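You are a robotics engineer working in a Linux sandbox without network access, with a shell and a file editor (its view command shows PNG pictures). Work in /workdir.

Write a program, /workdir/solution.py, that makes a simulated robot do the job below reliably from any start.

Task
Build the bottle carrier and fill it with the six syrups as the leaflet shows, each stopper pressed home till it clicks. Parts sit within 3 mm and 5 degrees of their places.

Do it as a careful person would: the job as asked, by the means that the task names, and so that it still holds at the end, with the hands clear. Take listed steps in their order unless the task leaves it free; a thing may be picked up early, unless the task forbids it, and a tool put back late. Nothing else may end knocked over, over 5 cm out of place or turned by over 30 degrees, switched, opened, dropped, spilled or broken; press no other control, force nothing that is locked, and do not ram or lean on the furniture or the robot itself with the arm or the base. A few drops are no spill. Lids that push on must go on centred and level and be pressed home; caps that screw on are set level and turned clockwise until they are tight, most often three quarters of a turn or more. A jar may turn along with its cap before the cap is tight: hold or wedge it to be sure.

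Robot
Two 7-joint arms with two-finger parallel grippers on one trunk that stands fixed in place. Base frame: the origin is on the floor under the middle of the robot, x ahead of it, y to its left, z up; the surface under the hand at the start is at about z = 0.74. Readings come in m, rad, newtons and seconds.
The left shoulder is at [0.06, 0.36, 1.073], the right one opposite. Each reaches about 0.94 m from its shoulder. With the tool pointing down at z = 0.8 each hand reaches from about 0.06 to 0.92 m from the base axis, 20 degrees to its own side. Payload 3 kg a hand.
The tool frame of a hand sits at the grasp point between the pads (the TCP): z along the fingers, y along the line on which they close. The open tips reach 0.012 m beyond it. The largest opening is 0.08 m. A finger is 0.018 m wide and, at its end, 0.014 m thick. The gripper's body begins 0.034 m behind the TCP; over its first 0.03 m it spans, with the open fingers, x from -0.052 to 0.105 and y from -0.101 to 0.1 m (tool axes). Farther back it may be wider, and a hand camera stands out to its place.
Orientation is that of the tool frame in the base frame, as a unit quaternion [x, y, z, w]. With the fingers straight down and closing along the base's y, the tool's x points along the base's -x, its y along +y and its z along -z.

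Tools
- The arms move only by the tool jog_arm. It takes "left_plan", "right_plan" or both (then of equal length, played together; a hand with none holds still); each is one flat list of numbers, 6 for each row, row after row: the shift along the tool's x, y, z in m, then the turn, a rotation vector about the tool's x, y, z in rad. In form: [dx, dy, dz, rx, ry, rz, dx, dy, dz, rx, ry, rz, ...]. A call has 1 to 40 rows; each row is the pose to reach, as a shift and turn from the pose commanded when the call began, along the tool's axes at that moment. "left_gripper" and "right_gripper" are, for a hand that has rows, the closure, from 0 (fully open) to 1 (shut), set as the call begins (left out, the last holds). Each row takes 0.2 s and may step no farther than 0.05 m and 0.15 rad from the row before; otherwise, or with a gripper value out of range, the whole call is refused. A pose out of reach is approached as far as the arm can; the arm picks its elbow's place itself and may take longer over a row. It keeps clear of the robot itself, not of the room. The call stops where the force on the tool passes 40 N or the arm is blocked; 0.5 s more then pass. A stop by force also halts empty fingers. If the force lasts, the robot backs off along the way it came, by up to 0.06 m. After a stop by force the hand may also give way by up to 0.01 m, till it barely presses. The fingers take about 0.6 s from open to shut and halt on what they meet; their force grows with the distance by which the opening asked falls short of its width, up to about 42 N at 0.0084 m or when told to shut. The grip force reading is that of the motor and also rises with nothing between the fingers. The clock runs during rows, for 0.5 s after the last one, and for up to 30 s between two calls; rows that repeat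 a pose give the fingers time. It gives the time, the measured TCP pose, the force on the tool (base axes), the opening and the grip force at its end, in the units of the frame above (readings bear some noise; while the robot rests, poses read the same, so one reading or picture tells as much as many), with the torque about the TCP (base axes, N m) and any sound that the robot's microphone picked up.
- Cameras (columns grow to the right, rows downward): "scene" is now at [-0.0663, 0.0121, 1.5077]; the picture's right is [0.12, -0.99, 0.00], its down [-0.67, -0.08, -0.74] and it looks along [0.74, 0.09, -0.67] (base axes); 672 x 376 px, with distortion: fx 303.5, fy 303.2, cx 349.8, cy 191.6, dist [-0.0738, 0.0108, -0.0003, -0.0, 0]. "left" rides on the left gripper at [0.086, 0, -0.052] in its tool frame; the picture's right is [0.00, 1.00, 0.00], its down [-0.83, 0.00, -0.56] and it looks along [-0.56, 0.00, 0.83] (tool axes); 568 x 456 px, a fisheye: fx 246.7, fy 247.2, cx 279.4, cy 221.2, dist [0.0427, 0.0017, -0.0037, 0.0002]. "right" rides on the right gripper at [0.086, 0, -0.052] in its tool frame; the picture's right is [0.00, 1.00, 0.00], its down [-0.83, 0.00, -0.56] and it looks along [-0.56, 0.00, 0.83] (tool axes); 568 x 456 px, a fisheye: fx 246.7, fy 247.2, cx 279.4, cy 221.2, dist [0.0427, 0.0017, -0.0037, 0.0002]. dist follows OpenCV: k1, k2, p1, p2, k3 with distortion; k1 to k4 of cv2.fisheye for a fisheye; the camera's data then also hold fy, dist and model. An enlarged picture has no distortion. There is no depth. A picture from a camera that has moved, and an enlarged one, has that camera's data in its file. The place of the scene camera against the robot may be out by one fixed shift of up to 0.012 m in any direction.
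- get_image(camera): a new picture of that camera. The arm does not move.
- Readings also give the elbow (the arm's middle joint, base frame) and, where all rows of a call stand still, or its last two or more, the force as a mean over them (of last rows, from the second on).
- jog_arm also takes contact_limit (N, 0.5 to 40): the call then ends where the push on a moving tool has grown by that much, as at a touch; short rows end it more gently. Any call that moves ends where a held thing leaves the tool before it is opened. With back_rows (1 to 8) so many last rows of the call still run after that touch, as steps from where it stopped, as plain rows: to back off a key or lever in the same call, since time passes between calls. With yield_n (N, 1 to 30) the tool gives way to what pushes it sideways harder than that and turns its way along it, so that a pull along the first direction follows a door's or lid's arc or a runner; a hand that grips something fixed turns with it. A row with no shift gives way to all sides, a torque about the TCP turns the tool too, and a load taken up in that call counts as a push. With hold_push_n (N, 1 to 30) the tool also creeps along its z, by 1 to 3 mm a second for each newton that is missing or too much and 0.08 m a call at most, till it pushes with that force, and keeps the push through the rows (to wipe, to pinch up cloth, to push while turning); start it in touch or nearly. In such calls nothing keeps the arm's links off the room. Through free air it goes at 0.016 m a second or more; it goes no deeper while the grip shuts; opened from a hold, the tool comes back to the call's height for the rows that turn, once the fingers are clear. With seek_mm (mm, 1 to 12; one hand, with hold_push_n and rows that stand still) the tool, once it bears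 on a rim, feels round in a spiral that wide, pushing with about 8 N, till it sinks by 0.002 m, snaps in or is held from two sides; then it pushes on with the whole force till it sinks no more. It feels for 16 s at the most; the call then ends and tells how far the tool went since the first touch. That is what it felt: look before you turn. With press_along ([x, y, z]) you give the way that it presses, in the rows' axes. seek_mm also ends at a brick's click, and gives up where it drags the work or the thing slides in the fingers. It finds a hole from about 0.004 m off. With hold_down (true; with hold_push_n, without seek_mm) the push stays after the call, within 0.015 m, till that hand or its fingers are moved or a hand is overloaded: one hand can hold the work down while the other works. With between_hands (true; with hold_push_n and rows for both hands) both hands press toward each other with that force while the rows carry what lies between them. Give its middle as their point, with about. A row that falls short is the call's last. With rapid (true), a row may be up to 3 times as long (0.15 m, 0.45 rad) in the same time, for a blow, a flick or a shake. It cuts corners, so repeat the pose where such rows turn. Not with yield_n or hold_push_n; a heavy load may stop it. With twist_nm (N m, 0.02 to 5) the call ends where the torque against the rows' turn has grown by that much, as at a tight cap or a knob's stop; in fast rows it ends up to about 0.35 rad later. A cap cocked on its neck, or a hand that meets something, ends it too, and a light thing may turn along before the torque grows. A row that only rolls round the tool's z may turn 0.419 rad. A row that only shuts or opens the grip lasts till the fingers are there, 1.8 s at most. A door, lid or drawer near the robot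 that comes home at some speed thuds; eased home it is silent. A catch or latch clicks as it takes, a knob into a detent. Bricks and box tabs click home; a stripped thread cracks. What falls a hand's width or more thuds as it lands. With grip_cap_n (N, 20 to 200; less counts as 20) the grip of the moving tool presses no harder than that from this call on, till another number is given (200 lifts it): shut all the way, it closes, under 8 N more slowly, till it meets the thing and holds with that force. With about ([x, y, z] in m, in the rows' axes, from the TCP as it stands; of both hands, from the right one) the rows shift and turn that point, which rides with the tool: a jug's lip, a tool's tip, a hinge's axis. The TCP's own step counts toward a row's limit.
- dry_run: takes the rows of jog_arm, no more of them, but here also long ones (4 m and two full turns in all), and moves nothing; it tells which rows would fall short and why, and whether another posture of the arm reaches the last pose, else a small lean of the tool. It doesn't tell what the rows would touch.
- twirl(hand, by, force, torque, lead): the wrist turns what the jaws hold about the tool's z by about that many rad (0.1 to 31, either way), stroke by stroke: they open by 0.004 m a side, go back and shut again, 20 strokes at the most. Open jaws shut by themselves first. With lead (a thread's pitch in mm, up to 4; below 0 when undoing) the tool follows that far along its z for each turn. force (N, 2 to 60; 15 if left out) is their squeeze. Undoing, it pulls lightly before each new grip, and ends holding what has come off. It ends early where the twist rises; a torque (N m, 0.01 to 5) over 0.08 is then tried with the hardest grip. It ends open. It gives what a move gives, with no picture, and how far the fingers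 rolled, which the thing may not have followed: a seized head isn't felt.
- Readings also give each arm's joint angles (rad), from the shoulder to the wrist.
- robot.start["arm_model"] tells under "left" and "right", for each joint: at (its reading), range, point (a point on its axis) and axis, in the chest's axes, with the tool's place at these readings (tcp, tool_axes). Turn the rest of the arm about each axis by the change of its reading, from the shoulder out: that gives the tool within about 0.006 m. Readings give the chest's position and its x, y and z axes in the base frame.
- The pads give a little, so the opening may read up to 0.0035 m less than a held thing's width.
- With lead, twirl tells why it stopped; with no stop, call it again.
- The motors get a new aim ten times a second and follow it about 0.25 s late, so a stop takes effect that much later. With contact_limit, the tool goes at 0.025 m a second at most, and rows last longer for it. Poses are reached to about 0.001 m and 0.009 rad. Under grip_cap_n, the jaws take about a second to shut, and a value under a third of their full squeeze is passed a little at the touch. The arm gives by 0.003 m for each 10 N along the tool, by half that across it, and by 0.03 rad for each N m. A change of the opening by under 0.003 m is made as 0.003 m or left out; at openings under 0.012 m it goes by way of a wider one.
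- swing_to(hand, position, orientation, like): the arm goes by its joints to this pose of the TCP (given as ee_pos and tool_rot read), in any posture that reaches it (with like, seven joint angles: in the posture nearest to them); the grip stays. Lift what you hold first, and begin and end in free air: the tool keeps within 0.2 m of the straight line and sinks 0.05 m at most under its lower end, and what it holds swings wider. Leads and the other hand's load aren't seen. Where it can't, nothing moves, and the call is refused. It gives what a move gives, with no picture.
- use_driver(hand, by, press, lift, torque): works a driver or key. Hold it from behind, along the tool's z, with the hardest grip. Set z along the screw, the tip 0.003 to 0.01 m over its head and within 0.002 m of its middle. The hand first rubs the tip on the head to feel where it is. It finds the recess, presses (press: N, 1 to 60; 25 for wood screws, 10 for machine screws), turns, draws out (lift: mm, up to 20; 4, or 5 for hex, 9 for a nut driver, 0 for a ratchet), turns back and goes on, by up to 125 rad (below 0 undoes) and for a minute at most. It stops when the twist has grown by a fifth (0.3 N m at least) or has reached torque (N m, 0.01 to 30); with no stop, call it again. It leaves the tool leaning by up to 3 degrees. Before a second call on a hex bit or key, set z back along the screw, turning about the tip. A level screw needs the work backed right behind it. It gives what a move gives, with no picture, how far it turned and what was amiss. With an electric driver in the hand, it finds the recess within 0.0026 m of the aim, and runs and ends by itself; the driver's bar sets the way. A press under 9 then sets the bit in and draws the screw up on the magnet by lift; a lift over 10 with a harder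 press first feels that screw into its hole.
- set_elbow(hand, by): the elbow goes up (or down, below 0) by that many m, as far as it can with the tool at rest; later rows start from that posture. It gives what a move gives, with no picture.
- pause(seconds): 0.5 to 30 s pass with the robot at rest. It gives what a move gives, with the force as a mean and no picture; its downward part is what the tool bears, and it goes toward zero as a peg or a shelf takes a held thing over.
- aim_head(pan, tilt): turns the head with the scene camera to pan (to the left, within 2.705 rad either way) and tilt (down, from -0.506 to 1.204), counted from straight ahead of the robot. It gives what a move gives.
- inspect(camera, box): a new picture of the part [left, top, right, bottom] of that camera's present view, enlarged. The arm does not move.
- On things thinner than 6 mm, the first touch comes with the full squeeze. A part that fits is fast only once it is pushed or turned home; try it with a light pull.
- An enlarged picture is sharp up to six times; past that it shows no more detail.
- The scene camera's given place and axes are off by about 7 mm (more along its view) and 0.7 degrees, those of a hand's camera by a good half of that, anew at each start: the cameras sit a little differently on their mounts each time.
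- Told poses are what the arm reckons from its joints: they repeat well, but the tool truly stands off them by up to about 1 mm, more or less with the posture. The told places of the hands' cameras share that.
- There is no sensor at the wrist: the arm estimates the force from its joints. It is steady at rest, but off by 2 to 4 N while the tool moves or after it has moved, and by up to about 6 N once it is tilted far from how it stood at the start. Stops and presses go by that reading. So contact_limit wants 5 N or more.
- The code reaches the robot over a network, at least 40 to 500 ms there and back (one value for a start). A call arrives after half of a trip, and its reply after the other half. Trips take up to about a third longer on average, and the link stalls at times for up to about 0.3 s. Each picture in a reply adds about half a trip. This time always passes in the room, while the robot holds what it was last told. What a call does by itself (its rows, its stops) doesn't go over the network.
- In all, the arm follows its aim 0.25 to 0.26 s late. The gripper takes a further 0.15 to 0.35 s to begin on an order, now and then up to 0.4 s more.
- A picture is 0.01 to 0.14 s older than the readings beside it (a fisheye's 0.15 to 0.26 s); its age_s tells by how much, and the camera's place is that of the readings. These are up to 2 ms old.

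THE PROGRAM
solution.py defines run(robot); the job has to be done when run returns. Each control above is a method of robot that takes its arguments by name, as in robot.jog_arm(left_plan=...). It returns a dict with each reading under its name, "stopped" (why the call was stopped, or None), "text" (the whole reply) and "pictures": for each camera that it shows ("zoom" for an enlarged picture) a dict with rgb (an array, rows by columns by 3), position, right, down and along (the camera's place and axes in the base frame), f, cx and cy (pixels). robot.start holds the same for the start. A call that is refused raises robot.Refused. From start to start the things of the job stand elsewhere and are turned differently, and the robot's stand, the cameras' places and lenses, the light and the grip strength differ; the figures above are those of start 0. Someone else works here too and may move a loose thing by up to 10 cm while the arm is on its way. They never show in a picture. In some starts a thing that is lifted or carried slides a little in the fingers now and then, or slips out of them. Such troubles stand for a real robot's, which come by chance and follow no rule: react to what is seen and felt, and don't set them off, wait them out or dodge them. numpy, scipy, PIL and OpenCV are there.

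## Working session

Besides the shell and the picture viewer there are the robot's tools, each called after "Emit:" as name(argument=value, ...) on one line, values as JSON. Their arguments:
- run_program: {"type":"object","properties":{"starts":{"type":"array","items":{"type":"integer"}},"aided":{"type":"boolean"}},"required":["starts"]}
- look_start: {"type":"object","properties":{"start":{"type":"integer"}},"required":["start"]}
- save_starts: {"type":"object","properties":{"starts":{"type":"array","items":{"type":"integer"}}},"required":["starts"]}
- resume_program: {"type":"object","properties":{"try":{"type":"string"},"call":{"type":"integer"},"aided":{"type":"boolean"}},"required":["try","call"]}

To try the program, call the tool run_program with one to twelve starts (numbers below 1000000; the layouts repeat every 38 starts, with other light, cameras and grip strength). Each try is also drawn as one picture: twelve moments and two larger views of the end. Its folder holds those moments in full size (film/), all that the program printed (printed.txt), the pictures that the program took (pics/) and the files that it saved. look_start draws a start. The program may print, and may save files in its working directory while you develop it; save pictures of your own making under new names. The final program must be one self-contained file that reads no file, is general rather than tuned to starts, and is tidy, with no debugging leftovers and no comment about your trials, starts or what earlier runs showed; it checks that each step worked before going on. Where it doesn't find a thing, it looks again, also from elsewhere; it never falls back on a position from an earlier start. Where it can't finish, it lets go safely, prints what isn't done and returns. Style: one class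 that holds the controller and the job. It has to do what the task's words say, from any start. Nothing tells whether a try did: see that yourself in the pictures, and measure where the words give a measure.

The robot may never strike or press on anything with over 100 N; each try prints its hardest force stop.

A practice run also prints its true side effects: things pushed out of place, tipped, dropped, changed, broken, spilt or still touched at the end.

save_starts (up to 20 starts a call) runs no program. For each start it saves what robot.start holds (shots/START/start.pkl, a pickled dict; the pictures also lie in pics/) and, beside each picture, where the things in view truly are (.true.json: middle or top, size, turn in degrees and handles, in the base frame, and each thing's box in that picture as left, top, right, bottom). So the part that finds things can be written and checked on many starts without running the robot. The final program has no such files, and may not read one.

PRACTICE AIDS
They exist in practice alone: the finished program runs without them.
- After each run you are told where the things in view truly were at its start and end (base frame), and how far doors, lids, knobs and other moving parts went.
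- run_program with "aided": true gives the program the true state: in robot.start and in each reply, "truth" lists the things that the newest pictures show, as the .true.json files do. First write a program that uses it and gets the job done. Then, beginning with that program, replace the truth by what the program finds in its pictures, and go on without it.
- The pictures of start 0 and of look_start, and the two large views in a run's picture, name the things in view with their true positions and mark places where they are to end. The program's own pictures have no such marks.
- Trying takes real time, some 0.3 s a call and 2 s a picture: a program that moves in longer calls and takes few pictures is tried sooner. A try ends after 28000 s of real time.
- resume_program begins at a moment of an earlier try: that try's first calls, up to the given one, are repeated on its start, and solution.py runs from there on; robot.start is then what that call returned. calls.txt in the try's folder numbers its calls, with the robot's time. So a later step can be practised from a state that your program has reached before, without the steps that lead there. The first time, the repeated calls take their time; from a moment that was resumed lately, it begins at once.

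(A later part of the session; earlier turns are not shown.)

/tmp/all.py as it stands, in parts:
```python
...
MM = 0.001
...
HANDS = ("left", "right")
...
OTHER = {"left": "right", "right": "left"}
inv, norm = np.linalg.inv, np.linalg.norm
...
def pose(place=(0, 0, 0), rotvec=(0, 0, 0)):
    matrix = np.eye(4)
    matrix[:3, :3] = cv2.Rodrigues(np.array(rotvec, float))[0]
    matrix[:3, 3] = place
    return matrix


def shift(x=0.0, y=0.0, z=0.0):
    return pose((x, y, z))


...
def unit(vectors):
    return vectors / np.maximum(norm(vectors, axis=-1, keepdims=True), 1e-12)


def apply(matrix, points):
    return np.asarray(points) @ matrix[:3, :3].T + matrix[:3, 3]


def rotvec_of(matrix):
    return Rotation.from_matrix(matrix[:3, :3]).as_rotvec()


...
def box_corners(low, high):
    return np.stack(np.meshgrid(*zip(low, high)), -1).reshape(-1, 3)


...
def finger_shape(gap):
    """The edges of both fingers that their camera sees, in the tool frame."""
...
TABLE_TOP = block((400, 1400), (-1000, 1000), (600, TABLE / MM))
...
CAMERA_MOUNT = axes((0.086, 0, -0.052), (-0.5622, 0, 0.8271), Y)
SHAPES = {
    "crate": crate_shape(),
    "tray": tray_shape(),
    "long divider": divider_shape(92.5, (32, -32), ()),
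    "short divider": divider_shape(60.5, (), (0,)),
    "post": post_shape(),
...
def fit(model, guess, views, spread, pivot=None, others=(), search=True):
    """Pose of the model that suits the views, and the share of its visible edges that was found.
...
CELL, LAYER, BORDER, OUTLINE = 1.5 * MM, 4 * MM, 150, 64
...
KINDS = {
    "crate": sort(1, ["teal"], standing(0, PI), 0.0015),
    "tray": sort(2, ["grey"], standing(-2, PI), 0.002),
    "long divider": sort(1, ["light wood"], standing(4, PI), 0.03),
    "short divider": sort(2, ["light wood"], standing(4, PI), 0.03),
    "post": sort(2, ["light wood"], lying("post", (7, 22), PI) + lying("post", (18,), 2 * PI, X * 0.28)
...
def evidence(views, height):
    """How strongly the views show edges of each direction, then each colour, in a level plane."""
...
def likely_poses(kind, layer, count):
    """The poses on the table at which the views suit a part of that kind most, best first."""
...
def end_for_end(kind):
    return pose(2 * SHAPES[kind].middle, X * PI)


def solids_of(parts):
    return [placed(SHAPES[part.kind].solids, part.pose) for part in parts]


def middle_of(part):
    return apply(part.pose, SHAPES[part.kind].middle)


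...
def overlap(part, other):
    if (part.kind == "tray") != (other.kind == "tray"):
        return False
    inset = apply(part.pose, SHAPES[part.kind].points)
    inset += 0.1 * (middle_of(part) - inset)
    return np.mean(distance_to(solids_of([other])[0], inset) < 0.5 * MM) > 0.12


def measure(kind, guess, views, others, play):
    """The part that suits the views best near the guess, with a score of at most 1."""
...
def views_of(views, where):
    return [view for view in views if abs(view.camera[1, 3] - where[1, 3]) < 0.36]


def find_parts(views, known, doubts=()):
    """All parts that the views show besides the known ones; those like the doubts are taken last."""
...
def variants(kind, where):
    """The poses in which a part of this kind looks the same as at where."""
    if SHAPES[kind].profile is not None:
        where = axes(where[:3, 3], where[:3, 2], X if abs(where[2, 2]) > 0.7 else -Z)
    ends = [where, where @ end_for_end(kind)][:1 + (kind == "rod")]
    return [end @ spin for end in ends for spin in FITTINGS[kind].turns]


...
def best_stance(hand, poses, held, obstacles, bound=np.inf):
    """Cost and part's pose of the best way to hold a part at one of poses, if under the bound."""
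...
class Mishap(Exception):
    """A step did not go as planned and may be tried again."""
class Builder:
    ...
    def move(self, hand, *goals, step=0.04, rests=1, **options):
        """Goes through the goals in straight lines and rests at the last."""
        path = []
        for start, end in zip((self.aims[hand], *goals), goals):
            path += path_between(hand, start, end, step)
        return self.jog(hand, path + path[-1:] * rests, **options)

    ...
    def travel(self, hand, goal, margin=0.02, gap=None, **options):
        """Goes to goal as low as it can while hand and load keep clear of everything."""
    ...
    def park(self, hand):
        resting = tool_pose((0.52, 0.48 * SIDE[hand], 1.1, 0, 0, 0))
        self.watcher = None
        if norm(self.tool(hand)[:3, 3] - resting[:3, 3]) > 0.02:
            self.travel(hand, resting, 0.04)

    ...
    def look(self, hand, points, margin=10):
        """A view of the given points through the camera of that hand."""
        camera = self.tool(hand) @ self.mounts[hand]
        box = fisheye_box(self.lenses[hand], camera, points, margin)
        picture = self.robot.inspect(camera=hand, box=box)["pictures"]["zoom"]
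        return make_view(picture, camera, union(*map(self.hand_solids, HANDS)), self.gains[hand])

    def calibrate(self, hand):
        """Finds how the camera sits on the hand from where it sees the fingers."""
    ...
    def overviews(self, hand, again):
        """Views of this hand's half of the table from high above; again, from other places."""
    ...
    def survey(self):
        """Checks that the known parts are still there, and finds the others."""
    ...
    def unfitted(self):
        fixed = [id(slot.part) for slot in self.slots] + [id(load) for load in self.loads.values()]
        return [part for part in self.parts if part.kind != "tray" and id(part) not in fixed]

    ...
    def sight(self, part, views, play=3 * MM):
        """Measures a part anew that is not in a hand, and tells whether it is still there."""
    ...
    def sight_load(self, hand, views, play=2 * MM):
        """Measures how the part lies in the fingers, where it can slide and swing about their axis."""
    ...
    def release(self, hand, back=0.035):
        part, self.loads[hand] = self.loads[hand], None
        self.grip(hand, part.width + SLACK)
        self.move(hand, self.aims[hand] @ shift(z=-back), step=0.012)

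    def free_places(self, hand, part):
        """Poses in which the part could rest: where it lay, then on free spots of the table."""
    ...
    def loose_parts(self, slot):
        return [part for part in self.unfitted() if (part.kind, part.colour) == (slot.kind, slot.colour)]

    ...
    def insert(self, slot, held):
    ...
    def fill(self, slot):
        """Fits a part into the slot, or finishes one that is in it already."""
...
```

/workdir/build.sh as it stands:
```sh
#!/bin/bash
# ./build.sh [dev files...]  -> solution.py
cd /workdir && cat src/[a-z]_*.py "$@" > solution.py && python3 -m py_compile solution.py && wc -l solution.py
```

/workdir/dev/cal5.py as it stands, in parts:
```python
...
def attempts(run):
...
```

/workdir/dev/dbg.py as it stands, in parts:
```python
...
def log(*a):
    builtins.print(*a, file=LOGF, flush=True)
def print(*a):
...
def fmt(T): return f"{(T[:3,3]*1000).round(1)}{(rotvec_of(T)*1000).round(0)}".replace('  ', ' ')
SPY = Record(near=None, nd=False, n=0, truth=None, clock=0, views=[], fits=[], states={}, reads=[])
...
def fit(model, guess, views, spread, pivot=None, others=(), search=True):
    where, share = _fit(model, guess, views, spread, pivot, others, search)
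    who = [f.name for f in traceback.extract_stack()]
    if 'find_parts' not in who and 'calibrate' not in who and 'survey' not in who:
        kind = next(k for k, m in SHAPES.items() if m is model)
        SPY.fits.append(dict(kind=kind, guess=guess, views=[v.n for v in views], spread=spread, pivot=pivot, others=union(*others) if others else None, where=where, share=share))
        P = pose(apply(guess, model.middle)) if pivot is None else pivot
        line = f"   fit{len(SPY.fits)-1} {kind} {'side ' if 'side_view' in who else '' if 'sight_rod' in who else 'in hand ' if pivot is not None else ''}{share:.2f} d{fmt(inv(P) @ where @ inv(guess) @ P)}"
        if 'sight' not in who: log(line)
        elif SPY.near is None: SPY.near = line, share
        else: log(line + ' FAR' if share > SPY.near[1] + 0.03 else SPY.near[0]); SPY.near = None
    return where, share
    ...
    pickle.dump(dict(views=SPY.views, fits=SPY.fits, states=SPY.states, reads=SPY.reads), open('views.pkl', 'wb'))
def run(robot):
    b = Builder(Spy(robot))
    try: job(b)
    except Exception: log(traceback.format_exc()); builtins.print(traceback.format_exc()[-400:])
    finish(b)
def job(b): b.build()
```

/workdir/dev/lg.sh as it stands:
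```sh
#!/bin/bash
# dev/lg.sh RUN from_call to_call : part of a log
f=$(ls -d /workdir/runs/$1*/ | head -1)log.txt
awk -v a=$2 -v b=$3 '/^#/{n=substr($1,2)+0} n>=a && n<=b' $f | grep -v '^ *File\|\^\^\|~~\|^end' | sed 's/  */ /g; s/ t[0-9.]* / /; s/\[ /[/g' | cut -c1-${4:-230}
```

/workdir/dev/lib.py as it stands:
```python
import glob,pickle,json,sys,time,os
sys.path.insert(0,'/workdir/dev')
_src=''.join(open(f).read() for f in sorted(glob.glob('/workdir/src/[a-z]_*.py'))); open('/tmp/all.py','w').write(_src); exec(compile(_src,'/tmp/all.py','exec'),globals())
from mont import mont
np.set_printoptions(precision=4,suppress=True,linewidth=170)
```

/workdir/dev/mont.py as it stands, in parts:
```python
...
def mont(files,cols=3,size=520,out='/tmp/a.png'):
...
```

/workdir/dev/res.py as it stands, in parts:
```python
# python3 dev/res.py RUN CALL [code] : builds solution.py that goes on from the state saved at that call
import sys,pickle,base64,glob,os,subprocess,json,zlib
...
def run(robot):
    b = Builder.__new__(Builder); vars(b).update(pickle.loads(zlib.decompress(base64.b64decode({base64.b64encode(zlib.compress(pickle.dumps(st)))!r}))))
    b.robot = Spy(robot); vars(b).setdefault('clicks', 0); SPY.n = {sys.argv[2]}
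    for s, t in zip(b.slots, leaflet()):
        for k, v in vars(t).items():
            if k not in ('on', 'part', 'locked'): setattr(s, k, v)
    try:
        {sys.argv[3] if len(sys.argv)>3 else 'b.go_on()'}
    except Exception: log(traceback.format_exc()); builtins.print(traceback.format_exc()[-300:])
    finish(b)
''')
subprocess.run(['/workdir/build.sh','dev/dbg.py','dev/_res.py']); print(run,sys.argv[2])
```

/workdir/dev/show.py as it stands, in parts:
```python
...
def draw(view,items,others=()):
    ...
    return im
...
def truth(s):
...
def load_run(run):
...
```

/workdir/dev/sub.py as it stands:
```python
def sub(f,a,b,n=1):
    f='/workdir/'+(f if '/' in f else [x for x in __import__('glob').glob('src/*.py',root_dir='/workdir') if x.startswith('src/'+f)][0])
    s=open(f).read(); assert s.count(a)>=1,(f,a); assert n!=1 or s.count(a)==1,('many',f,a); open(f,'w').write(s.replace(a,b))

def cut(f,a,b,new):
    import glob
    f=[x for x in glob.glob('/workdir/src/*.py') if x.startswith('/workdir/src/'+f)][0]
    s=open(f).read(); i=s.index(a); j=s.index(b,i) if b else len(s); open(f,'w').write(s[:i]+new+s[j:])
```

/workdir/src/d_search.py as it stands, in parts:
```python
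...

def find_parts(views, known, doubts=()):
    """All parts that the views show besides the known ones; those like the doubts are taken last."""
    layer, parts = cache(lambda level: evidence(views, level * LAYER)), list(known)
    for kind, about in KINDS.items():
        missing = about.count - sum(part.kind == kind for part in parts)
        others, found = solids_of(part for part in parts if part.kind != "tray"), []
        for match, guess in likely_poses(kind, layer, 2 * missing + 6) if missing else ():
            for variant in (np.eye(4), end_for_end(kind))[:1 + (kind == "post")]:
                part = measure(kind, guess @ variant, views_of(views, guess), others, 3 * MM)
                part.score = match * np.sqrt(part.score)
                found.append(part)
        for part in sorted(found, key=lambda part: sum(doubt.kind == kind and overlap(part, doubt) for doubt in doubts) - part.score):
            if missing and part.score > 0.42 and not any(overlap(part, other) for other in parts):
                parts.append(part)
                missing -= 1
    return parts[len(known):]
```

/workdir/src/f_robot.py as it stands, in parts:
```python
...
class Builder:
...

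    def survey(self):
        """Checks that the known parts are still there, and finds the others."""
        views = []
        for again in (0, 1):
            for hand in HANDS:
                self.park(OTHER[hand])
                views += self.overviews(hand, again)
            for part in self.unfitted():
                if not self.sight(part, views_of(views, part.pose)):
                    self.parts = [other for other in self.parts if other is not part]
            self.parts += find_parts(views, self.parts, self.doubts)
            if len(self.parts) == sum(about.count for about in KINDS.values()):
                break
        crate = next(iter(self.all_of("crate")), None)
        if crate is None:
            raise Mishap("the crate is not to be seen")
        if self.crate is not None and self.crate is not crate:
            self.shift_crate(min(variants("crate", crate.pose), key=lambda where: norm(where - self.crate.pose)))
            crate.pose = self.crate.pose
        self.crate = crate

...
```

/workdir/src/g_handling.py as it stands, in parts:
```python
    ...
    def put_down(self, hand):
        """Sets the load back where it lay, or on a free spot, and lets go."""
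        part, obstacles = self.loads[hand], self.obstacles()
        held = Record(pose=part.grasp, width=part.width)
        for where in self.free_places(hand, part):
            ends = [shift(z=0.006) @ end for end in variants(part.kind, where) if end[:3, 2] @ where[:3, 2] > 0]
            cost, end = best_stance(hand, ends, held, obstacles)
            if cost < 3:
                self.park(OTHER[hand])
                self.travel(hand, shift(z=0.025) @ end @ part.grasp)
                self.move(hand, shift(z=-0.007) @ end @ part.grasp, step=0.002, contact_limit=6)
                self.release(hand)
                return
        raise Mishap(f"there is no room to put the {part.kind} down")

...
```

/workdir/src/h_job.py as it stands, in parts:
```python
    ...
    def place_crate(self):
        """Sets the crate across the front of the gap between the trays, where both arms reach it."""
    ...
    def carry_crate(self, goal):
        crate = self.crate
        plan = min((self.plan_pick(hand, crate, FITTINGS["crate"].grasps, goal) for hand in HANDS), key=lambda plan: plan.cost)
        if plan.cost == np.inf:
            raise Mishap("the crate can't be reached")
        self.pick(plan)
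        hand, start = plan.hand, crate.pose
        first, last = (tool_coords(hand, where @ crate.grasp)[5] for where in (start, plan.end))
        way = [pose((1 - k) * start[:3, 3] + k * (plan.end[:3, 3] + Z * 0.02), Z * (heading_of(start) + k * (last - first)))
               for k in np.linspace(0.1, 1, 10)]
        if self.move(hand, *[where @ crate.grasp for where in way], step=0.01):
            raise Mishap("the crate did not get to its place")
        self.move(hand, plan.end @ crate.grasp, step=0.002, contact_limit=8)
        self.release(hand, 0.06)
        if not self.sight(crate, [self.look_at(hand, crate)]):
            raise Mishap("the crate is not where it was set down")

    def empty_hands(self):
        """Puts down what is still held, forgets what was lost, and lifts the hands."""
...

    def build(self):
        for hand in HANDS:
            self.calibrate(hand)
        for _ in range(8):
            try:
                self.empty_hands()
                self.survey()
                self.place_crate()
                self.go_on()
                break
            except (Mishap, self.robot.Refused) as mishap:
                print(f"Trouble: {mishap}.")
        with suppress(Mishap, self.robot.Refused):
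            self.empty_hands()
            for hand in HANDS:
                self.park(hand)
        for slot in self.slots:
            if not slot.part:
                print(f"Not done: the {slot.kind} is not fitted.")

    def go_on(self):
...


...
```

View /tmp/a.png

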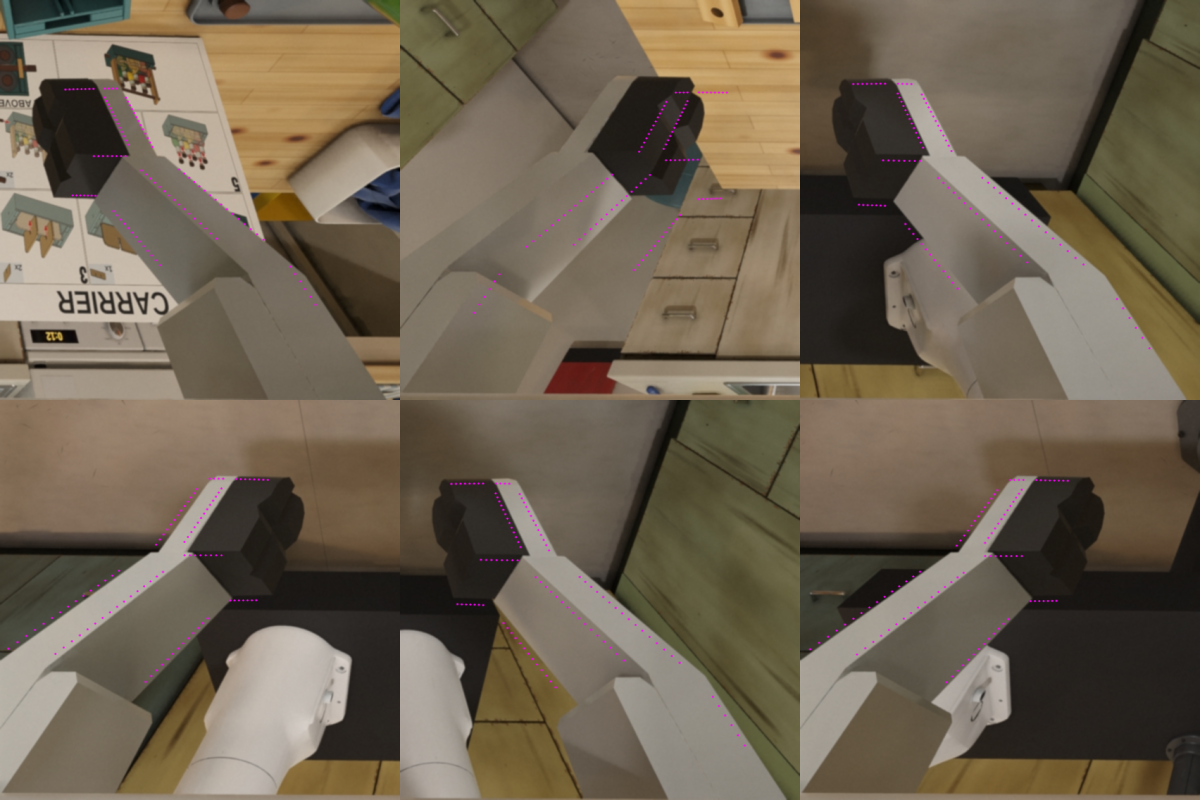

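```bash
cd /workdir && cat > dev/cal6.py <<'E'
from cal5 import *
def calib(model,tool,views):
    best=None,0
    for offset in [(0,0,0),*box_corners([-0.005]*3,[0.005]*3)]:
        guess=pose(offset)@tool
        for spread in (0.005,0.002):
            seen,share=fit(model,guess,views,[spread]*3+[0.007]*3,views[0].camera)
            guess=pose(seen[:3,3]-tool[:3,3])@tool
        if share>best[1]: best=seen,share
        if share>0.8: break
    return best
rng=np.random.default_rng(1)
for run in sys.argv[1:]:
  for i,hand,tool,gap,vs in attempts(run)[:5]:
    t=time.time(); m=finger_shape(gap); seen,share=calib(m,tool,vs); out=[]
    for k in range(6):
        g=pose(seen[:3,3]-tool[:3,3]+unit(rng.normal(size=3))*0.016)@tool; s2,sh2=calib(m,g,vs)
        out.append(f"{sh2:.2f}/{norm((inv(s2)@seen)[:3,3])*1000:.1f}/{norm(rotvec_of(inv(s2)@seen))*1000:.0f}")
    print(run,i,hand,f'{share:.2f}',fmt(inv(CAMERA_MOUNT)@inv(seen)@vs[0].camera),*out,f'{time.time()-t:.0f}s')
E
python3 dev/cal6.py 021_start{1,2,4,5,6,7} 019_start{0,3,10,15} 009_start{8,19}
```

```text
021_start1 0 left 0.97 [ 1.68 -1.4  -3.25] [ 2.6  5.6 -1.8] 0.97/0.0/0 0.97/0.0/0 0.97/0.0/0 0.96/0.0/0 0.97/0.0/0 0.97/0.0/1 0s
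021_start1 2 right 0.98 [ 0.85 -2.48  5.12] [ 0.2  1.2 -2.6] 0.98/0.0/0 0.98/0.0/0 0.98/0.0/0 0.99/0.0/0 0.98/0.0/0 0.98/0.0/0 0s
021_start2 0 left 0.96 [ 3.11 -3.   -3.15] [-1.4 -4.9 -0.4] 0.96/0.0/1 0.96/0.0/0 0.96/0.0/0 0.96/0.0/1 0.97/0.0/1 0.96/0.0/0 0s
021_start2 2 right 0.89 [-0.78  1.68 -0.32] [-0.1 -4.1  1.3] 0.89/0.0/0 0.89/0.0/0 0.88/0.0/1 0.89/0.0/0 0.89/0.0/0 0.89/0.0/0 0s
021_start4 0 left 0.97 [-1.5  -2.55  4.82] [ 0.1 -4.5 -6.4] 0.97/0.0/0 0.97/0.0/0 0.97/0.0/0 0.97/0.0/0 0.97/0.0/0 0.97/0.0/0 1s
021_start4 2 right 0.94 [-3.25 -1.61  2.99] [-9.5 -4.9  1.5] 0.94/0.0/0 0.94/0.0/1 0.94/0.0/0 0.94/0.0/0 0.94/0.0/0 0.94/0.0/0 0s
021_start5 0 left 0.96 [0.01 0.8  8.36] [4.2 3.1 1. ] 0.96/0.0/0 0.96/0.0/0 0.97/0.0/0 0.96/0.0/1 0.96/0.0/1 0.96/0.0/0 0s
021_start5 2 right 0.95 [ 7.7  -2.2  11.05] [-5.3 -1.3 -4.5] 0.94/0.0/2 0.94/0.0/1 0.94/0.0/2 0.95/0.0/0 0.95/0.0/0 0.95/0.0/0 1s
021_start5 7 right 0.99 [ 7.65 -2.06 11.2 ] [-4.6 -1.1 -4.9] 0.99/0.0/0 0.99/0.0/0 0.99/0.0/0 0.99/0.0/0 0.99/0.0/0 0.99/0.0/0 0s
021_start5 10 right 1.00 [ 7.63 -2.07 11.22] [-4.8 -0.9 -5. ] 1.00/0.0/0 1.00/0.0/0 1.00/0.0/0 1.00/0.0/1 1.00/0.0/0 1.00/0.0/0 0s
021_start5 13 right 1.00 [ 7.52 -2.1  11.2 ] [-5.  -0.1 -5.4] 1.00/0.0/0 1.00/0.0/0 1.00/0.0/0 1.00/0.0/0 1.00/0.0/0 1.00/0.0/0 0s
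021_start6 0 left 0.99 [-1.2   2.49  0.37] [-0.7  1.1  5.8] 0.99/0.0/0 0.99/0.0/0 0.99/0.0/0 0.99/0.0/0 0.99/0.0/0 0.99/0.0/0 0s
021_start6 2 right 0.94 [ 4.65 -0.47  0.78] [2.2 3.8 3.5] 0.94/0.0/0 0.95/0.0/0 0.94/0.0/0 0.94/0.0/1 0.94/0.0/0 0.94/0.0/1 0s
021_start7 0 left 0.92 [ 2.16  1.7  -0.45] [2.  8.1 1.1] 0.91/0.0/0 0.92/0.0/2 0.92/0.0/0 0.92/0.0/0 0.93/0.0/1 0.92/0.0/0 1s
021_start7 2 right 1.00 [-0.42  0.96  3.78] [-6.8  3.1  3.5] 1.00/0.0/1 1.00/0.0/0 1.00/0.0/0 1.00/0.0/0 1.00/0.0/0 1.00/0.0/0 0s
019_start0 0 left 0.95 [0.42 1.91 2.17] [-7.6  4.6  5.1] 0.95/0.0/0 0.95/0.0/0 0.96/0.0/1 0.95/0.0/0 0.95/0.0/0 0.96/0.0/1 0s
019_start0 2 right 0.98 [3.07 2.88 4.61] [ 0.1 -5.4  3. ] 0.98/0.0/0 0.98/0.0/0 0.98/0.0/0 0.99/0.0/1 0.98/0.0/0 0.98/0.0/0 0s
019_start3 2 right 0.97 [-3.9   1.18  0.29] [-0.9  1.7 -1.9] 0.97/0.0/0 0.97/0.0/0 0.97/0.0/0 0.97/0.0/0 0.97/0.0/0 0.97/0.0/0 0s
019_start10 0 left 0.96 [0.89 1.29 0.03] [0.8 3.2 2.4] 0.96/0.0/1 0.96/0.0/0 0.96/0.0/1 0.96/0.0/0 0.96/0.0/0 0.96/0.0/0 0s
019_start10 2 right 0.94 [  0.23   2.48 -10.16] [-4.8  0.4  5.3] 0.94/0.0/0 0.94/0.0/0 0.94/0.0/0 0.94/0.0/0 0.94/0.0/0 0.94/0.0/0 0s
019_start15 0 left 1.00 [ 2.39 -2.19 -1.71] [-9.6  3.  -0.5] 1.00/0.0/0 1.00/0.0/0 1.00/0.0/0 1.00/0.0/1 1.00/0.0/0 1.00/0.0/0 1s
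019_start15 2 right 0.99 [-1.54  1.66 -3.69] [ 4.3 -2.9  0.6] 0.99/0.0/0 0.99/0.0/0 0.99/0.0/0 0.99/0.0/0 0.99/0.0/0 0.99/0.0/0 0sTraceback (most recent call last):
  File "/workdir/dev/cal6.py", line 14, in <module>
    for i,hand,tool,gap,vs in attempts(run)[:5]:
                              ~~~~~~~~^^^^^
  File "/workdir/dev/cal5.py", line 4, in attempts
    d,view=load_run(run); R=d['reads']; out=[]
                            ~^^^^^^^^^
KeyError: 'reads'
```

```bash
cd /workdir && cat > /tmp/e.py <<'E'
import sys; sys.path.insert(0,'/workdir/dev')
from sub import sub,cut
cut('f','        views = [self.look(hand, apply(tool, finger * (1, side, 1)), 6)','    def overviews(','''        views = [self.look(hand, apply(tool, finger * (1, side, 1)), 8) for side in (1, -1)]
        for view in views:
            view.hands = TABLE_TOP
        for offset in [(0, 0, 0), *box_corners([-5 * MM] * 3, [5 * MM] * 3)]:
            for play in (5 * MM, 2 * MM):
                seen, share = fit(finger_shape(gap), pose(offset) @ tool, views, [play] * 3 + [0.007] * 3, views[0].camera)
                offset = seen[:3, 3] - tool[:3, 3]
            if share > 0.8:
                self.mounts[hand] = inv(seen) @ views[0].camera
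                self.calibrated.add(hand)
                return

''')
E
python3 /tmp/e.py; cat > /tmp/t.py <<'E'
import sys; sys.path.insert(0,'/workdir/dev')
from show import *
d,view=load_run('021_start5')
print(list(d['states']))
st=d['states'][374]; ids=[i for i,v in enumerate(d['views']) if 342<v['call']<=374]; vs=[view(i) for i in ids]
print(ids,[v.least for v in vs],st['gains'])
known=st['parts']; print([(p.kind,(middle_of(p)*1000).round()) for p in known if 'div' in p.kind or 'tray' in p.kind or 'peg' in p.kind], [(p.kind,(middle_of(p)*1000).round()) for p in st['doubts']])
layer=cache(lambda level: evidence(vs, level * LAYER))
others=solids_of(p for p in known if p.kind!='tray')
for m,g in likely_poses('short divider',layer,8):
    p=measure('short divider',g,views_of(vs,g),others,3*MM); print(f'{m:.2f}',fmt(g),f'{p.share:.2f} {p.score:.2f}',fmt(p.pose),[o.kind for o in known if overlap(p,o)])
g=pose((0.662,-0.087,0.744)); p=measure('short divider',g,views_of(vs,g),others,3*MM); print(p.share,p.score)
mont([draw(v,[(SHAPES['short divider'],p.pose,(255,0,255))]) for v in vs[:2]],2,620)
E
python3 /tmp/t.py
```

```text
[44, 61, 104, 141, 178, 215, 250, 281, 311, 342, 374]
[102, 103, 104, 105, 106, 107] [np.float32(5.3297806), np.float32(5.1998825), np.float32(4.633184), np.float32(4.6158013), np.float32(4.2504935), np.float32(3.3990326)] {'left': array([1.3045, 1.282 , 1.0598]), 'right': array([1.2776, 1.1517, 0.9388])}
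[('tray', array([735., 421., 752.])), ('tray', array([ 739., -196.,  752.])), ('short divider', array([639., 145., 784.])), ('peg', array([ 609., -300.,  762.])), ('peg', array([ 609., -215.,  762.])), ('long divider', array([638., 113., 784.])), ('short divider', array([719., 136., 783.]))] [('long divider', array([ 772., -119.,  780.]))]
0.81 [639.5 144.  744. ] [0. 0. 0.] 0.86 0.00 [639.09 145.19 747.44] [  2.6   0.8 -14.7] ['short divider']
0.79 [636.5  81.  744. ] [   0.     0.  1570.8] 0.92 0.00 [636.96  78.29 747.23] [  -8.9   28.2 1566.8] ['long divider']
0.78 [663.5 -87.  744. ] [0. 0. 0.] 0.82 0.82 [660.89 -87.49 743.59] [-6.   3.   0.6] []
0.75 [636.5  94.5 744. ] [   0.     0.  1570.8] 0.93 0.00 [636.26  93.61 743.66] [   7.1    2.7 1553.6] ['crate', 'long divider']
0.73 [636.5 123.  744. ] [   0.     0.  1570.8] 0.96 0.00 [636.36 122.48 744.29] [  -6.7   27.3 1564.6] ['long divider']
0.73 [711.5  88.5 744. ] [   0.     0.  1570.8] 0.64 0.64 [708.87  89.03 743.93] [  46.3   43.8 1566.9] ['crate']
0.72 [711.5 112.5 744. ] [   0.     0.  1570.8] 0.65 0.65 [709.09 113.7  744.34] [  36.6   50.5 1564.7] ['crate']
0.72 [711.5  60.  744. ] [   0.     0.  1570.8] 0.66 0.66 [708.7   61.81 744.29] [  34.2   32.7 1542.1] ['crate']
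0.8198347107438017 0.8198347107438017
```

```bash
cd /workdir && dev/lg.sh 021_start7 151 189 150 | grep -v set_elbow; dev/lg.sh 021_start6 72 94 190 | grep -v set_elbow
```

```text
#152 r n29 [0.5429 -0.3887 1.0597] F[2.2 1.1 -0.5] g16.0/0.0 
#153 r n6 [0.5193 -0.4805 1.0987] F[1.6 2.1 1.3] g16.0/0.1 
#154 r n2 [0.5194 -0.4802 1.0987] F[1.6 2.2 1.4] g16.0/0.1 
#155 l n5 [0.6713 0.3609 0.9573] F[-1.4 -1.0 -0.7] g45.9/0.1 {'g': 0.43}
#157 l n2 [0.6709 0.3599 0.9422] F[-1.2 -0.3 -0.1] g45.9/0.1 
 fit67 bottle 0.93 d[-1.4 1.3 0.3][5. 6. 0.]
#159 l n1 [0.6696 0.3603 0.922] F[0.2 1.4 -0.6] g36.1/0.1 {'g': 0.55}
#160 l n9 [0.6696 0.3605 0.8925] F[-1.6 0.3 -0.6] g36.1/0.0 {'cl': 8}
#161 l n5 [0.6696 0.3608 0.8924] F[-1.2 1.2 -0.5] g25.8/30.5 {'g': 1.0}
#162 l n5 [0.6697 0.3606 0.9125] F[-1.2 -0.8 -5.7] g25.8/30.0 
== insert @162 bottle 
#163 l n19 [0.7225 -0.0085 1.0776] F[-1.2 -0.2 -4.7] g25.8/30.0 
#164 l n4 [0.7236 -0.009 0.9868] F[-0.4 -1.0 -4.6] g25.8/29.9 
 fit69 crate 0.95 d[-0.4 -0. 0.2][-0. 0. 4.]
 fit71 bottle in hand 0.86 d[-1. 0. 0.7][-4. 5. 1.]
#167 l n5 [0.722 -0.0085 0.9721] F[-0.8 -1.5 -4.4] g25.8/29.7 {'cl': 7}
 fit72 crate 0.95 d[0.5 0. 0.4][-0. -0. 0.]
 fit74 bottle in hand 0.81 d[0. -0. -0.][-0. -0. 0.]
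#170 l n1 [0.7219 -0.0086 0.972] F[-1.0 -1.5 -4.4] g25.8/29.8 
#171 l n39 [0.7226 -0.0081 0.9013] F[-0.3 -1.3 -3.4] g25.8/30.0 {'cl': 7}
 fit75 crate 0.88 d[-0.4 -0.1 0.2][0. -0. -1.]
 fit77 bottle in hand 0.66 d[0.3 -0. -0.2][2. -14. -0.]
#174 l n2 [0.7228 -0.0089 0.8996] F[0.5 0.1 -4.1] g25.8/29.9 {'cl': 7}
 fit78 crate 0.87 d[-0.1 -0.2 0.3][0. -0. 1.]
 fit80 bottle in hand 0.66 d[-1. -0. 0.5][2. -11. -0.]
#177 l n2 [0.7219 -0.0079 0.9006] F[0.2 0.0 -4.5] g25.8/29.9 {'cl': 7}
 fit81 crate 0.89 d[0.1 0.2 0.6][-0. -0. 1.]
 fit83 bottle in hand 0.66 d[1.1 0.1 -0.5][-1. 9. 0.]
#180 l n2 [0.7232 -0.0088 0.9003] F[0.2 0.7 -4.6] g25.8/30.2 {'cl': 7}
 fit84 crate 0.91 d[0.2 -0.1 0.5][0. -0. -1.]
 fit86 bottle in hand 0.68 d[0.1 0. -0. ][0. -2. -0.]
#183 l n1 [0.7231 -0.0088 0.9003] F[0.2 0.7 -4.5] g25.8/30.1 
#184 l n8 [0.7233 -0.0087 0.8966] F[0.4 1.0 2.4] g25.8/30.6 {'cl': 7}
#185 l n1 [0.7234 -0.0087 0.8966] F[0.9 0.1 -1.8] g25.8/30.5 
#186 l n5 [0.7233 -0.0088 0.8966] F[0.2 0.1 0.0] g35.8/0.0 {'g': 0.55}
#187 l n4 [0.719 -0.0047 0.9306] F[-2.0 -0.7 -1.6] g35.8/0.0 
 fit87 crate 0.86 d[-0.2 0.2 0.5][1. 0. 0.]
 fit89 bottle 0.80 d[-0.6 0.9 -0.3][5. 1. 0.]
error True [-0.4 0.3 0.2][2. -0. 0.]
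== fill @189 bottle
== pick @189 left bottle cost 0.55 slope 72 [0. 0. 148.2] [0.84 0.37 0.89 0.23 -0.23 -2.36] stretch 0.651
#72 r n21 [0.6885 0.0532 0.8992] F[1.4 -0.8 -1.6] g6.0/33.5 
#74 r n2 [0.6875 0.0536 0.8804] F[-0.9 0.8 -3.1] g6.0/32.9 
 fit6 crate 0.85 d[-0.7 1.9 0.1][1. 0. 3.]
 fit8 crate side 0.94 d[0.1 0.7 1.4][-3. 1. 5.]
 fit9 crate 0.89 d[0. -0. 0.1][1. -0. -0.]
 fit11 long divider in hand 0.83 d[0.6 0.1 0.2][-1. -9. 2.]
#78 r n6 [0.6879 0.0551 0.8639] F[-0.3 0.3 -0.1] g6.0/33.0 {'cl': 7}
 fit12 crate 0.87 d[-0.1 -0.4 0.2][1. 0. -0.]
 fit14 crate side 0.93 d[0.2 0.5 1.1][-3. 1. 5.]
 fit15 crate 0.90 d[-0. -0. 0.2][1. -0. -0.]
 fit17 long divider in hand 0.85 d[0. 0. 0.1][-1. 1. -0.]
#82 r n1 [0.6869 0.0551 0.864] F[1.3 0.6 -0.2] g6.0/33.1 
#83 r n29 [0.6872 0.0562 0.8563] F[-1.0 1.4 1.8] g6.0/33.5 {'cl': 7} stopped in row 12 (right hand): TOUCH
 fit18 crate 0.86 d[0.2 1.2 -0. ][0. -0. -0.]
 fit20 crate side 0.91 d[-0.6 1.3 1.9][-3. 1. 5.]
 fit21 crate 0.89 d[-0. -0. -0.][0. -1. -0.]
 fit23 long divider in hand 0.78 d[0. -0.1 0.2][2. 3. 0.]
#87 r n2 [0.6852 0.0554 0.8066] F[3.9 -1.7 4.9] g6.0/32.8 {'hold_push_n': 10, 'seek_mm': 3} the right tool went since the first touch: [-0.0023, -0.001, -0.002]
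#88 r n2 [0.6847 0.0561 0.8066] F[2.7 -2.5 9.5] g6.0/32.8 {'cl': 7}
#89 r n1 [0.6834 0.0565 0.8067] F[4.3 -1.2 2.3] g6.0/33.1 
#90 r n5 [0.6823 0.0575 0.8058] F[1.3 0.2 0.3] g15.9/0.0 {'g': 0.8}
#91 r n4 [0.6825 0.0498 0.8398] F[0.8 1.4 -3.0] g15.9/0.0 
 fit25 crate 0.80 d[-4.3 -0.1 0.1][1. -0. 9.] FAR
 fit26 crate side 0.96 d[-0.3 1.1 1.8][-4. 1. 4.]
 fit27 crate 0.88 d[-0. -0. 0.1][1. -0. 0.]
 fit29 long divider 0.74 d[-0.2 0.2 1.5][1. -1. -1.]
error True [-0.1 0.2 -0.1][0. 3. -1.]
== fill @94 short divider
== pick @94 right short divider cost 0.38 slope 78 [-26. 0. 60.6] [0.69 -0.12 0.8 -0.01 -0.21 -0.06] stretch 0.554
```

```bash
cd /workdir && cat > dev/moved.py <<'E'
from show import *
import re
for f in sorted(glob.glob('/workdir/runs/0*/log.txt')):
    s=int(f.split('start')[1].split('/')[0])%38
    L=[l for l in open(f) if re.match(r' *crate\[',l)]
    if not L or s>19: continue
    P=[(k,np.array(v.split(),float)) for k,v in re.findall(r'([a-z]+) ?\[([^\]]*)\]',L[0])]
    out=[]
    for t in truth(s):
        c=np.array(t['centre'])*1000; k=next(k for k in('crate','long','short','bottl','stopp','post','peg','rod') if k in t['name'])
        e=min([norm(v[:2]-c[:2]) for kk,v in P if kk==k],default=999)
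        if e>4: out.append(f'{k}:{e:.0f}')
    print(f.split('/')[-2],len(P),*out)
E
python3 dev/moved.py
```

```text
010_start0 23
014_start0 23
014_start2 23
014_start6 23
015_start0 23
015_start6 23
019_start0 23
019_start10 23
019_start15 23
019_start3 23
021_start1 23
021_start2 23
021_start4 23
021_start5 23 post:7 peg:7 short:7 post:7 peg:7 short:5 long:8 rod:8
021_start6 23
021_start7 23
```

```bash
cd /workdir && cat > /tmp/e.py <<'E'
import sys; sys.path.insert(0,'/workdir/dev')
from sub import sub,cut
cut('f','    def sight_load(self',None,'''    def sight_load(self, hand, views, play=2 * MM):
        """Measures how the part lies in the fingers: it may slide and swing between them, or sit askew."""
        part, tool = self.loads[hand], self.tool(hand)
        square = play, 0.3 * MM, play, 0.006, 15 * play, 0.006
        askew = 2 * play, MM, 2 * play, 0.07, 0.1, 0.07
        where, share = tool @ inv(part.grasp), 0.0
        for spread, margin in ((square, 0), (askew, 0.1), (askew, 0.03)):
            if share < 0.75:
                other, other_share = fit(SHAPES[part.kind], where if margin < 0.1 else tool @ inv(part.grasp), views, spread, tool, self.others(part))
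                if other_share > share + margin:
                    where, share = other, other_share
        if share > 0.4:
            part.pose, part.grasp = where, inv(where) @ tool
        return share > 0.4
''')
E
cat > dev/t3.py <<'E'
from show import *
# all in-hand fits with a low share: what a looser fit would give
for run in sys.argv[1:]:
    d,view=load_run(run); out=[]
    for i,f in enumerate(d['fits']):
        if f['pivot'] is not None and f['share']<0.75 and f['kind']!='crate' and abs(f['spread'][1]-0.3*MM)<1e-9 and f['spread'][2]<7*MM:
            vs=[view(j) for j in f['views']]; P=f['pivot']
            w,s=fit(SHAPES[f['kind']],f['guess'],vs,(4*MM,MM,4*MM,0.07,0.1,0.07),P,[f['others']])
            if s>f['share']+0.05: print(run,i,f['kind'],f"{f['share']:.2f} {s:.2f}",fmt(inv(P)@w@inv(f['where'])@P))
            else: out.append(f"{f['kind'][:2]}{f['share']:.2f}")
    print(run,*out)
E
python3 dev/t3.py 021_start{6,7,2,1}
```

```text
021_start6 215 stopper 0.52 0.60 [-0.04 -0.19  0.15] [-20.9  -6.8  -7.4]
021_start6 256 post 0.51 0.88 [-0.55 -1.67  0.33] [-115.5  -13.2   35.5]
021_start6 260 post 0.42 0.77 [-0.25 -0.07  2.46] [ 95.6  -4.7 -42.4]
021_start6 263 post 0.43 0.86 [0.08 0.22 2.14] [ 95.6  -3.3 -40.4]
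021_start6 266 post 0.46 0.92 [0.2  0.1  2.12] [ 97.1   0.4 -34.4]
021_start6 269 post 0.41 0.88 [-9.42  0.59  5.36] [ 95.5   2.8 -28.6]
021_start6 272 post 0.45 0.87 [-8.5   0.47  5.02] [ 98.6   4.5 -26.1]
021_start6 275 post 0.44 0.67 [-6.36  0.54  3.75] [ 80.8   5.8 -19.1]
021_start6 278 post 0.49 0.82 [-7.71  0.47  4.53] [ 91.3   2.4 -26.9]
021_start6 281 post 0.53 0.92 [-7.21  0.73  3.95] [ 79.6  -7.8 -39.2]
021_start6 284 post 0.46 0.86 [-2.9   0.97  2.17] [ 74.4  -7.4 -36.3]
021_start6 287 post 0.62 0.84 [0.01 2.   0.18] [ 66.6  -0.8 -23.6]
021_start6 290 post 0.63 0.89 [ 1.31  2.03 -0.28] [ 67.   -0.9 -23.3]
021_start6 293 post 0.61 0.88 [ 0.52  1.97 -0.04] [ 65.5  -0.3 -23. ]
021_start6 296 post 0.63 0.87 [ 0.54  2.02 -0.01] [ 67.2  -0.7 -23.5]
021_start6 299 post 0.63 0.85 [ 0.99  2.   -0.16] [ 67.3  -0.8 -23.7]
021_start6 302 post 0.65 0.89 [ 0.67  2.04 -0.06] [ 67.7  -0.6 -23.6]
021_start6 305 post 0.66 0.78 [-0.69  1.65  0.36] [ 54.5  -0.2 -19.1]
021_start6 308 post 0.66 0.85 [0.52 2.   0.01] [ 66.6  -0.9 -23.4]
021_start6 311 post 0.65 0.87 [ 0.53  2.01 -0.03] [ 66.7  -0.4 -23.3]
021_start6 314 post 0.64 0.88 [ 1.16  1.96 -0.23] [ 65.7  -0.8 -23.1]
021_start6 317 post 0.65 0.83 [ 1.15  1.9  -0.26] [ 63.4  -0.4 -22.2]
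021_start6 320 post 0.63 0.88 [0.13 1.94 0.09] [ 65.   -0.3 -22.8]
021_start6 st0.68 st0.64 st0.69 st0.71 st0.74 st0.71 st0.68 st0.66 st0.57 st0.57 st0.62 st0.64
021_start7 11 long divider 0.68 0.78 [-1.6   0.04  0.66] [-2.1  5.1  0.1]
021_start7 312 rod 0.74 0.81 [-0.02  0.    0.02] [-0.   0.  -0.1]
021_start7 328 rod 0.73 0.87 [-0.01 -0.03  0.1 ] [0.8 9.4 2.6]
021_start7 336 rod 0.69 0.82 [0.07 0.01 0.01] [-0.4  5.3 -1.4]
021_start7 352 rod 0.74 0.82 [-0.02  0.    0.01] [-0.1  0.4 -0.3]
021_start7 360 rod 0.75 0.84 [0.01 0.02 0.04] [-0.5  4.7 -1.8]
021_start7 376 rod 0.74 0.84 [ 0.06 -0.   -0.03] [-0.1  0.3 -0.2]
021_start7 384 rod 0.69 0.85 [ 0.02 -0.03  0.1 ] [ 0.8 10.7  2.8]
021_start7 lo0.72 bo0.66 bo0.66 bo0.66 bo0.68 st0.69 st0.61 st0.74 st0.72 st0.69 st0.66 st0.63 st0.64 st0.61 st0.60 st0.65 st0.70 st0.73 st0.69
021_start2 st0.69 st0.67 st0.70 st0.66 st0.70 st0.70 st0.70 st0.69 st0.64 st0.65 st0.60 st0.57 pe0.74 pe0.74
021_start1 209 stopper 0.69 0.75 [-0.13  0.14  0.06] [ 6.9  2.8 -1.5]
021_start1 294 rod 0.74 0.85 [-0.02 -0.    0.01] [-0.   0.  -0.1]
021_start1 302 rod 0.74 0.85 [-0.01 -0.    0.01] [-0.   0.  -0.1]
021_start1 st0.73 st0.74 st0.73 st0.74 st0.70 st0.66 st0.67
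```

```bash
cd /workdir && cat > /tmp/e.py <<'E'
import sys; sys.path.insert(0,'/workdir/dev')
from sub import sub,cut
cut('f','    def sight_load(self',None,'''    def sight_load(self, hand, views, play=2 * MM):
        """Measures how the part lies in the fingers: it may slide and swing between them, or sit askew."""
        part, tool = self.loads[hand], self.tool(hand)
        spreads = (play, 0.3 * MM, play, 0.006, 15 * play, 0.006), (6 * MM, MM, 6 * MM, 0.07, 0.12, 0.07)
        square, askew = (fit(SHAPES[part.kind], tool @ inv(part.grasp), views, spread, tool, self.others(part))
                         for spread in spreads)
        where, share = askew if askew[1] > square[1] + 0.12 else square
        if share > 0.4:
            part.pose, part.grasp = where, inv(where) @ tool
        return share > 0.4
''')
sub('dev/dbg.py',"""        if 'sight' not in who: log(line)
""","""        if 'sight' not in who and 'sight_load' not in who: log(line)
""")
sub('dev/dbg.py',"share > SPY.near[1] + 0.03","share > SPY.near[1] + (0.03 if 'sight' in who else 0.12)")
cut('d','def find_parts(',None,'''def find_parts(views, known, former, doubts):
    """The parts that the views show besides the known ones.

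    They are sought all over the table and where the former ones were. What looks like one of the
    doubts is taken only if there is nothing better.
    """
    def rank(part):
        return sum(doubt.kind == part.kind and overlap(part, doubt) for doubt in doubts) - part.match * part.score ** 0.5

    layer, parts = cache(lambda level: evidence(views, level * LAYER)), list(known)
    for kind, about in KINDS.items():
        missing = about.count - sum(part.kind == kind for part in parts)
        if not missing:
            continue
        others, found = solids_of(part for part in parts if part.kind != "tray"), []
        guesses = [(part.match, part.pose) for part in former if part.kind == kind]
        for match, guess in guesses + likely_poses(kind, layer, 2 * missing + 6):
            for variant in (np.eye(4), end_for_end(kind))[:1 + (kind == "post")]:
                found.append(measure(kind, guess @ variant, views_of(views, guess), others, 3 * MM))
                found[-1].match = match
        for part in sorted(found, key=rank):
            if missing and part.match * part.score ** 0.5 > 0.42 and not any(overlap(part, other) for other in parts):
                parts.append(part)
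                missing -= 1
    return parts[len(known):]


''')
cut('f','    def survey(self):','        crate = next(iter(','''    def survey(self):
        """Finds all parts anew that are not fitted; if some are missing, it looks from elsewhere too."""
        views = []
        for again in (0, 1):
            for hand in HANDS:
                self.park(OTHER[hand])
                views += self.overviews(hand, again)
            former = [part for part in self.unfitted()
                      if part is not self.crate or not self.sight(part, views_of(views, part.pose))]
            self.parts = [part for part in self.parts if all(part is not other for other in former)]
            self.parts += find_parts(views, self.parts, former, self.doubts)
            if len(self.parts) == sum(about.count for about in KINDS.values()):
                break
''')
sub('g','''        if plan.cost == np.inf:
            raise Mishap(f"no {slot.kind} can be reached")
''','''        if plan.cost == np.inf:
            self.doubts += self.loose_parts(slot)
            raise Mishap(f"no {slot.kind} can be reached")
''')
sub('g','''        for where in self.free_places(hand, part):
            ends = [shift(z=0.006) @ end for end in variants(part.kind, where) if end[:3, 2] @ where[:3, 2] > 0]
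            cost, end = best_stance(hand, ends, held, obstacles)
            if cost < 3:
                self.park(OTHER[hand])
                self.travel(hand, shift(z=0.025) @ end @ part.grasp)
                self.move(hand, shift(z=-0.007) @ end @ part.grasp, step=0.002, contact_limit=6)
                self.release(hand)
                return
''','''        for lift, where in product((0.006, 0.018), self.free_places(hand, part)):
            ends = [shift(z=lift) @ end for end in variants(part.kind, where) if end[:3, 2] @ where[:3, 2] > 0]
            cost, end = best_stance(hand, ends, held, obstacles)
            if cost < 3:
                self.park(OTHER[hand])
                self.travel(hand, shift(z=0.025) @ end @ part.grasp)
                self.move(hand, shift(z=-lift - MM) @ end @ part.grasp, step=0.002, contact_limit=6)
                self.release(hand)
                return
''')
cut('h','    def build(self):','        with suppress(Mishap, self.robot.Refused):','''    def build(self):
        """Does the job. After a mishap it takes stock and goes on, unless one step fails again and again."""
        for hand in HANDS:
            self.calibrate(hand)
        failures = []
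        while self.open_slots() and failures.count(len(self.open_slots())) < 5:
            try:
                self.empty_hands()
                self.survey()
                self.place_crate()
                for slot in self.open_slots():
                    self.fill(slot)
            except (Mishap, self.robot.Refused) as mishap:
                print(f"Trouble: {mishap}.")
                failures.append(len(self.open_slots()))
''')
cut('h','        for slot in self.slots:\n            if not slot.part:\n                print','def run(robot)','''        for slot in self.open_slots():
            print(f"Not done: a {slot.kind} is not fitted.")

    def open_slots(self):
        return [slot for slot in self.slots if not slot.part]


''')
sub('dev/res.py',"'b.go_on()'","'[b.fill(s) for s in b.open_slots()]'")
E
python3 /tmp/e.py; ./build.sh dev/dbg.py; cat dev/det.py; cat src/h_job.py | tail -45
```

```text
1657 solution.py
from show import *
import lib
ims=[]; R={}; ALL=[]
_measure=lib.measure
def spy(*a,**k):
    p=_measure(*a,**k); p.raw=p.score; ALL.append(p); return p
lib.measure=spy
for s in map(int,sys.argv[1:]):
    ALL.clear()
    vs=survey_views(s); t0=time.time(); parts=find_parts(vs,[]); print('start',s,round(time.time()-t0,1),'s',len(parts),end='; ')
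    pickle.dump(parts,open(f'/workdir/dev/parts{s}.pkl','wb'))
    TT=[(t,*true_pose(t)) for t in truth(s)]
    for kind in KINDS:
        mine=[p for p in parts if p.kind==kind]
        rej=[p for p in ALL if p.kind==kind and not any(p is q or overlap(p,q) for q in parts)]
        err=[min([norm(middle_of(p)-t['centre']) for p in mine]+[9])*1000 for t,k,W in TT if k==kind]
        flip=[round(float(min(mine,key=lambda p:norm(middle_of(p)-t['centre'])).pose[:3,2]@W[:3,2])) for t,k,W in TT if k==kind and k in('post','peg') and mine]
        R.setdefault(kind,[]).append(f"{min([p.score for p in mine]+[1]):.2f}/{max([p.score for p in rej]+[0]):.2f}/{max(err+[0]):.1f}"+('' if all(f==1 for f in flip) else '!FLIP'))
    if len(parts)<23:
        for p in ALL:
            if p.kind=='peg': print('\n   ',(middle_of(p)*1000).round(),round(p.score,2),round(p.raw,2),end='')
    for v in (vs[1],vs[4]): ims.append(draw(v,[(SHAPES[p.kind],p.pose,(255,0,255)) for p in parts]))
print()
for k,v in R.items(): print(k[:8].ljust(8),*v)
mont(ims,4,480)
            raise Mishap("the crate did not get to its place")
        self.move(hand, plan.end @ crate.grasp, step=0.002, contact_limit=8)
        self.release(hand, 0.06)
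        if not self.sight(crate, [self.look_at(hand, crate)]):
            raise Mishap("the crate is not where it was set down")

    def empty_hands(self):
        """Puts down what is still held, forgets what was lost, and lifts the hands."""
        for hand in HANDS:
            if self.holds(hand):
                self.put_down(hand)
            self.loads[hand] = None
        for hand in HANDS:
            if self.aims[hand][2, 3] < 1.08:
                self.move(hand, raised(self.aims[hand], 1.08), rests=0)

    def build(self):
        """Does the job. After a mishap it takes stock and goes on, unless one step fails again and again."""
        for hand in HANDS:
            self.calibrate(hand)
        failures = []
        while self.open_slots() and failures.count(len(self.open_slots())) < 5:
            try:
                self.empty_hands()
                self.survey()
                self.place_crate()
                for slot in self.open_slots():
                    self.fill(slot)
            except (Mishap, self.robot.Refused) as mishap:
                print(f"Trouble: {mishap}.")
                failures.append(len(self.open_slots()))
        with suppress(Mishap, self.robot.Refused):
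            self.empty_hands()
            for hand in HANDS:
                self.park(hand)
        for slot in self.open_slots():
            print(f"Not done: a {slot.kind} is not fitted.")

    def open_slots(self):
        return [slot for slot in self.slots if not slot.part]


def run(robot):
    Builder(robot).build()
```

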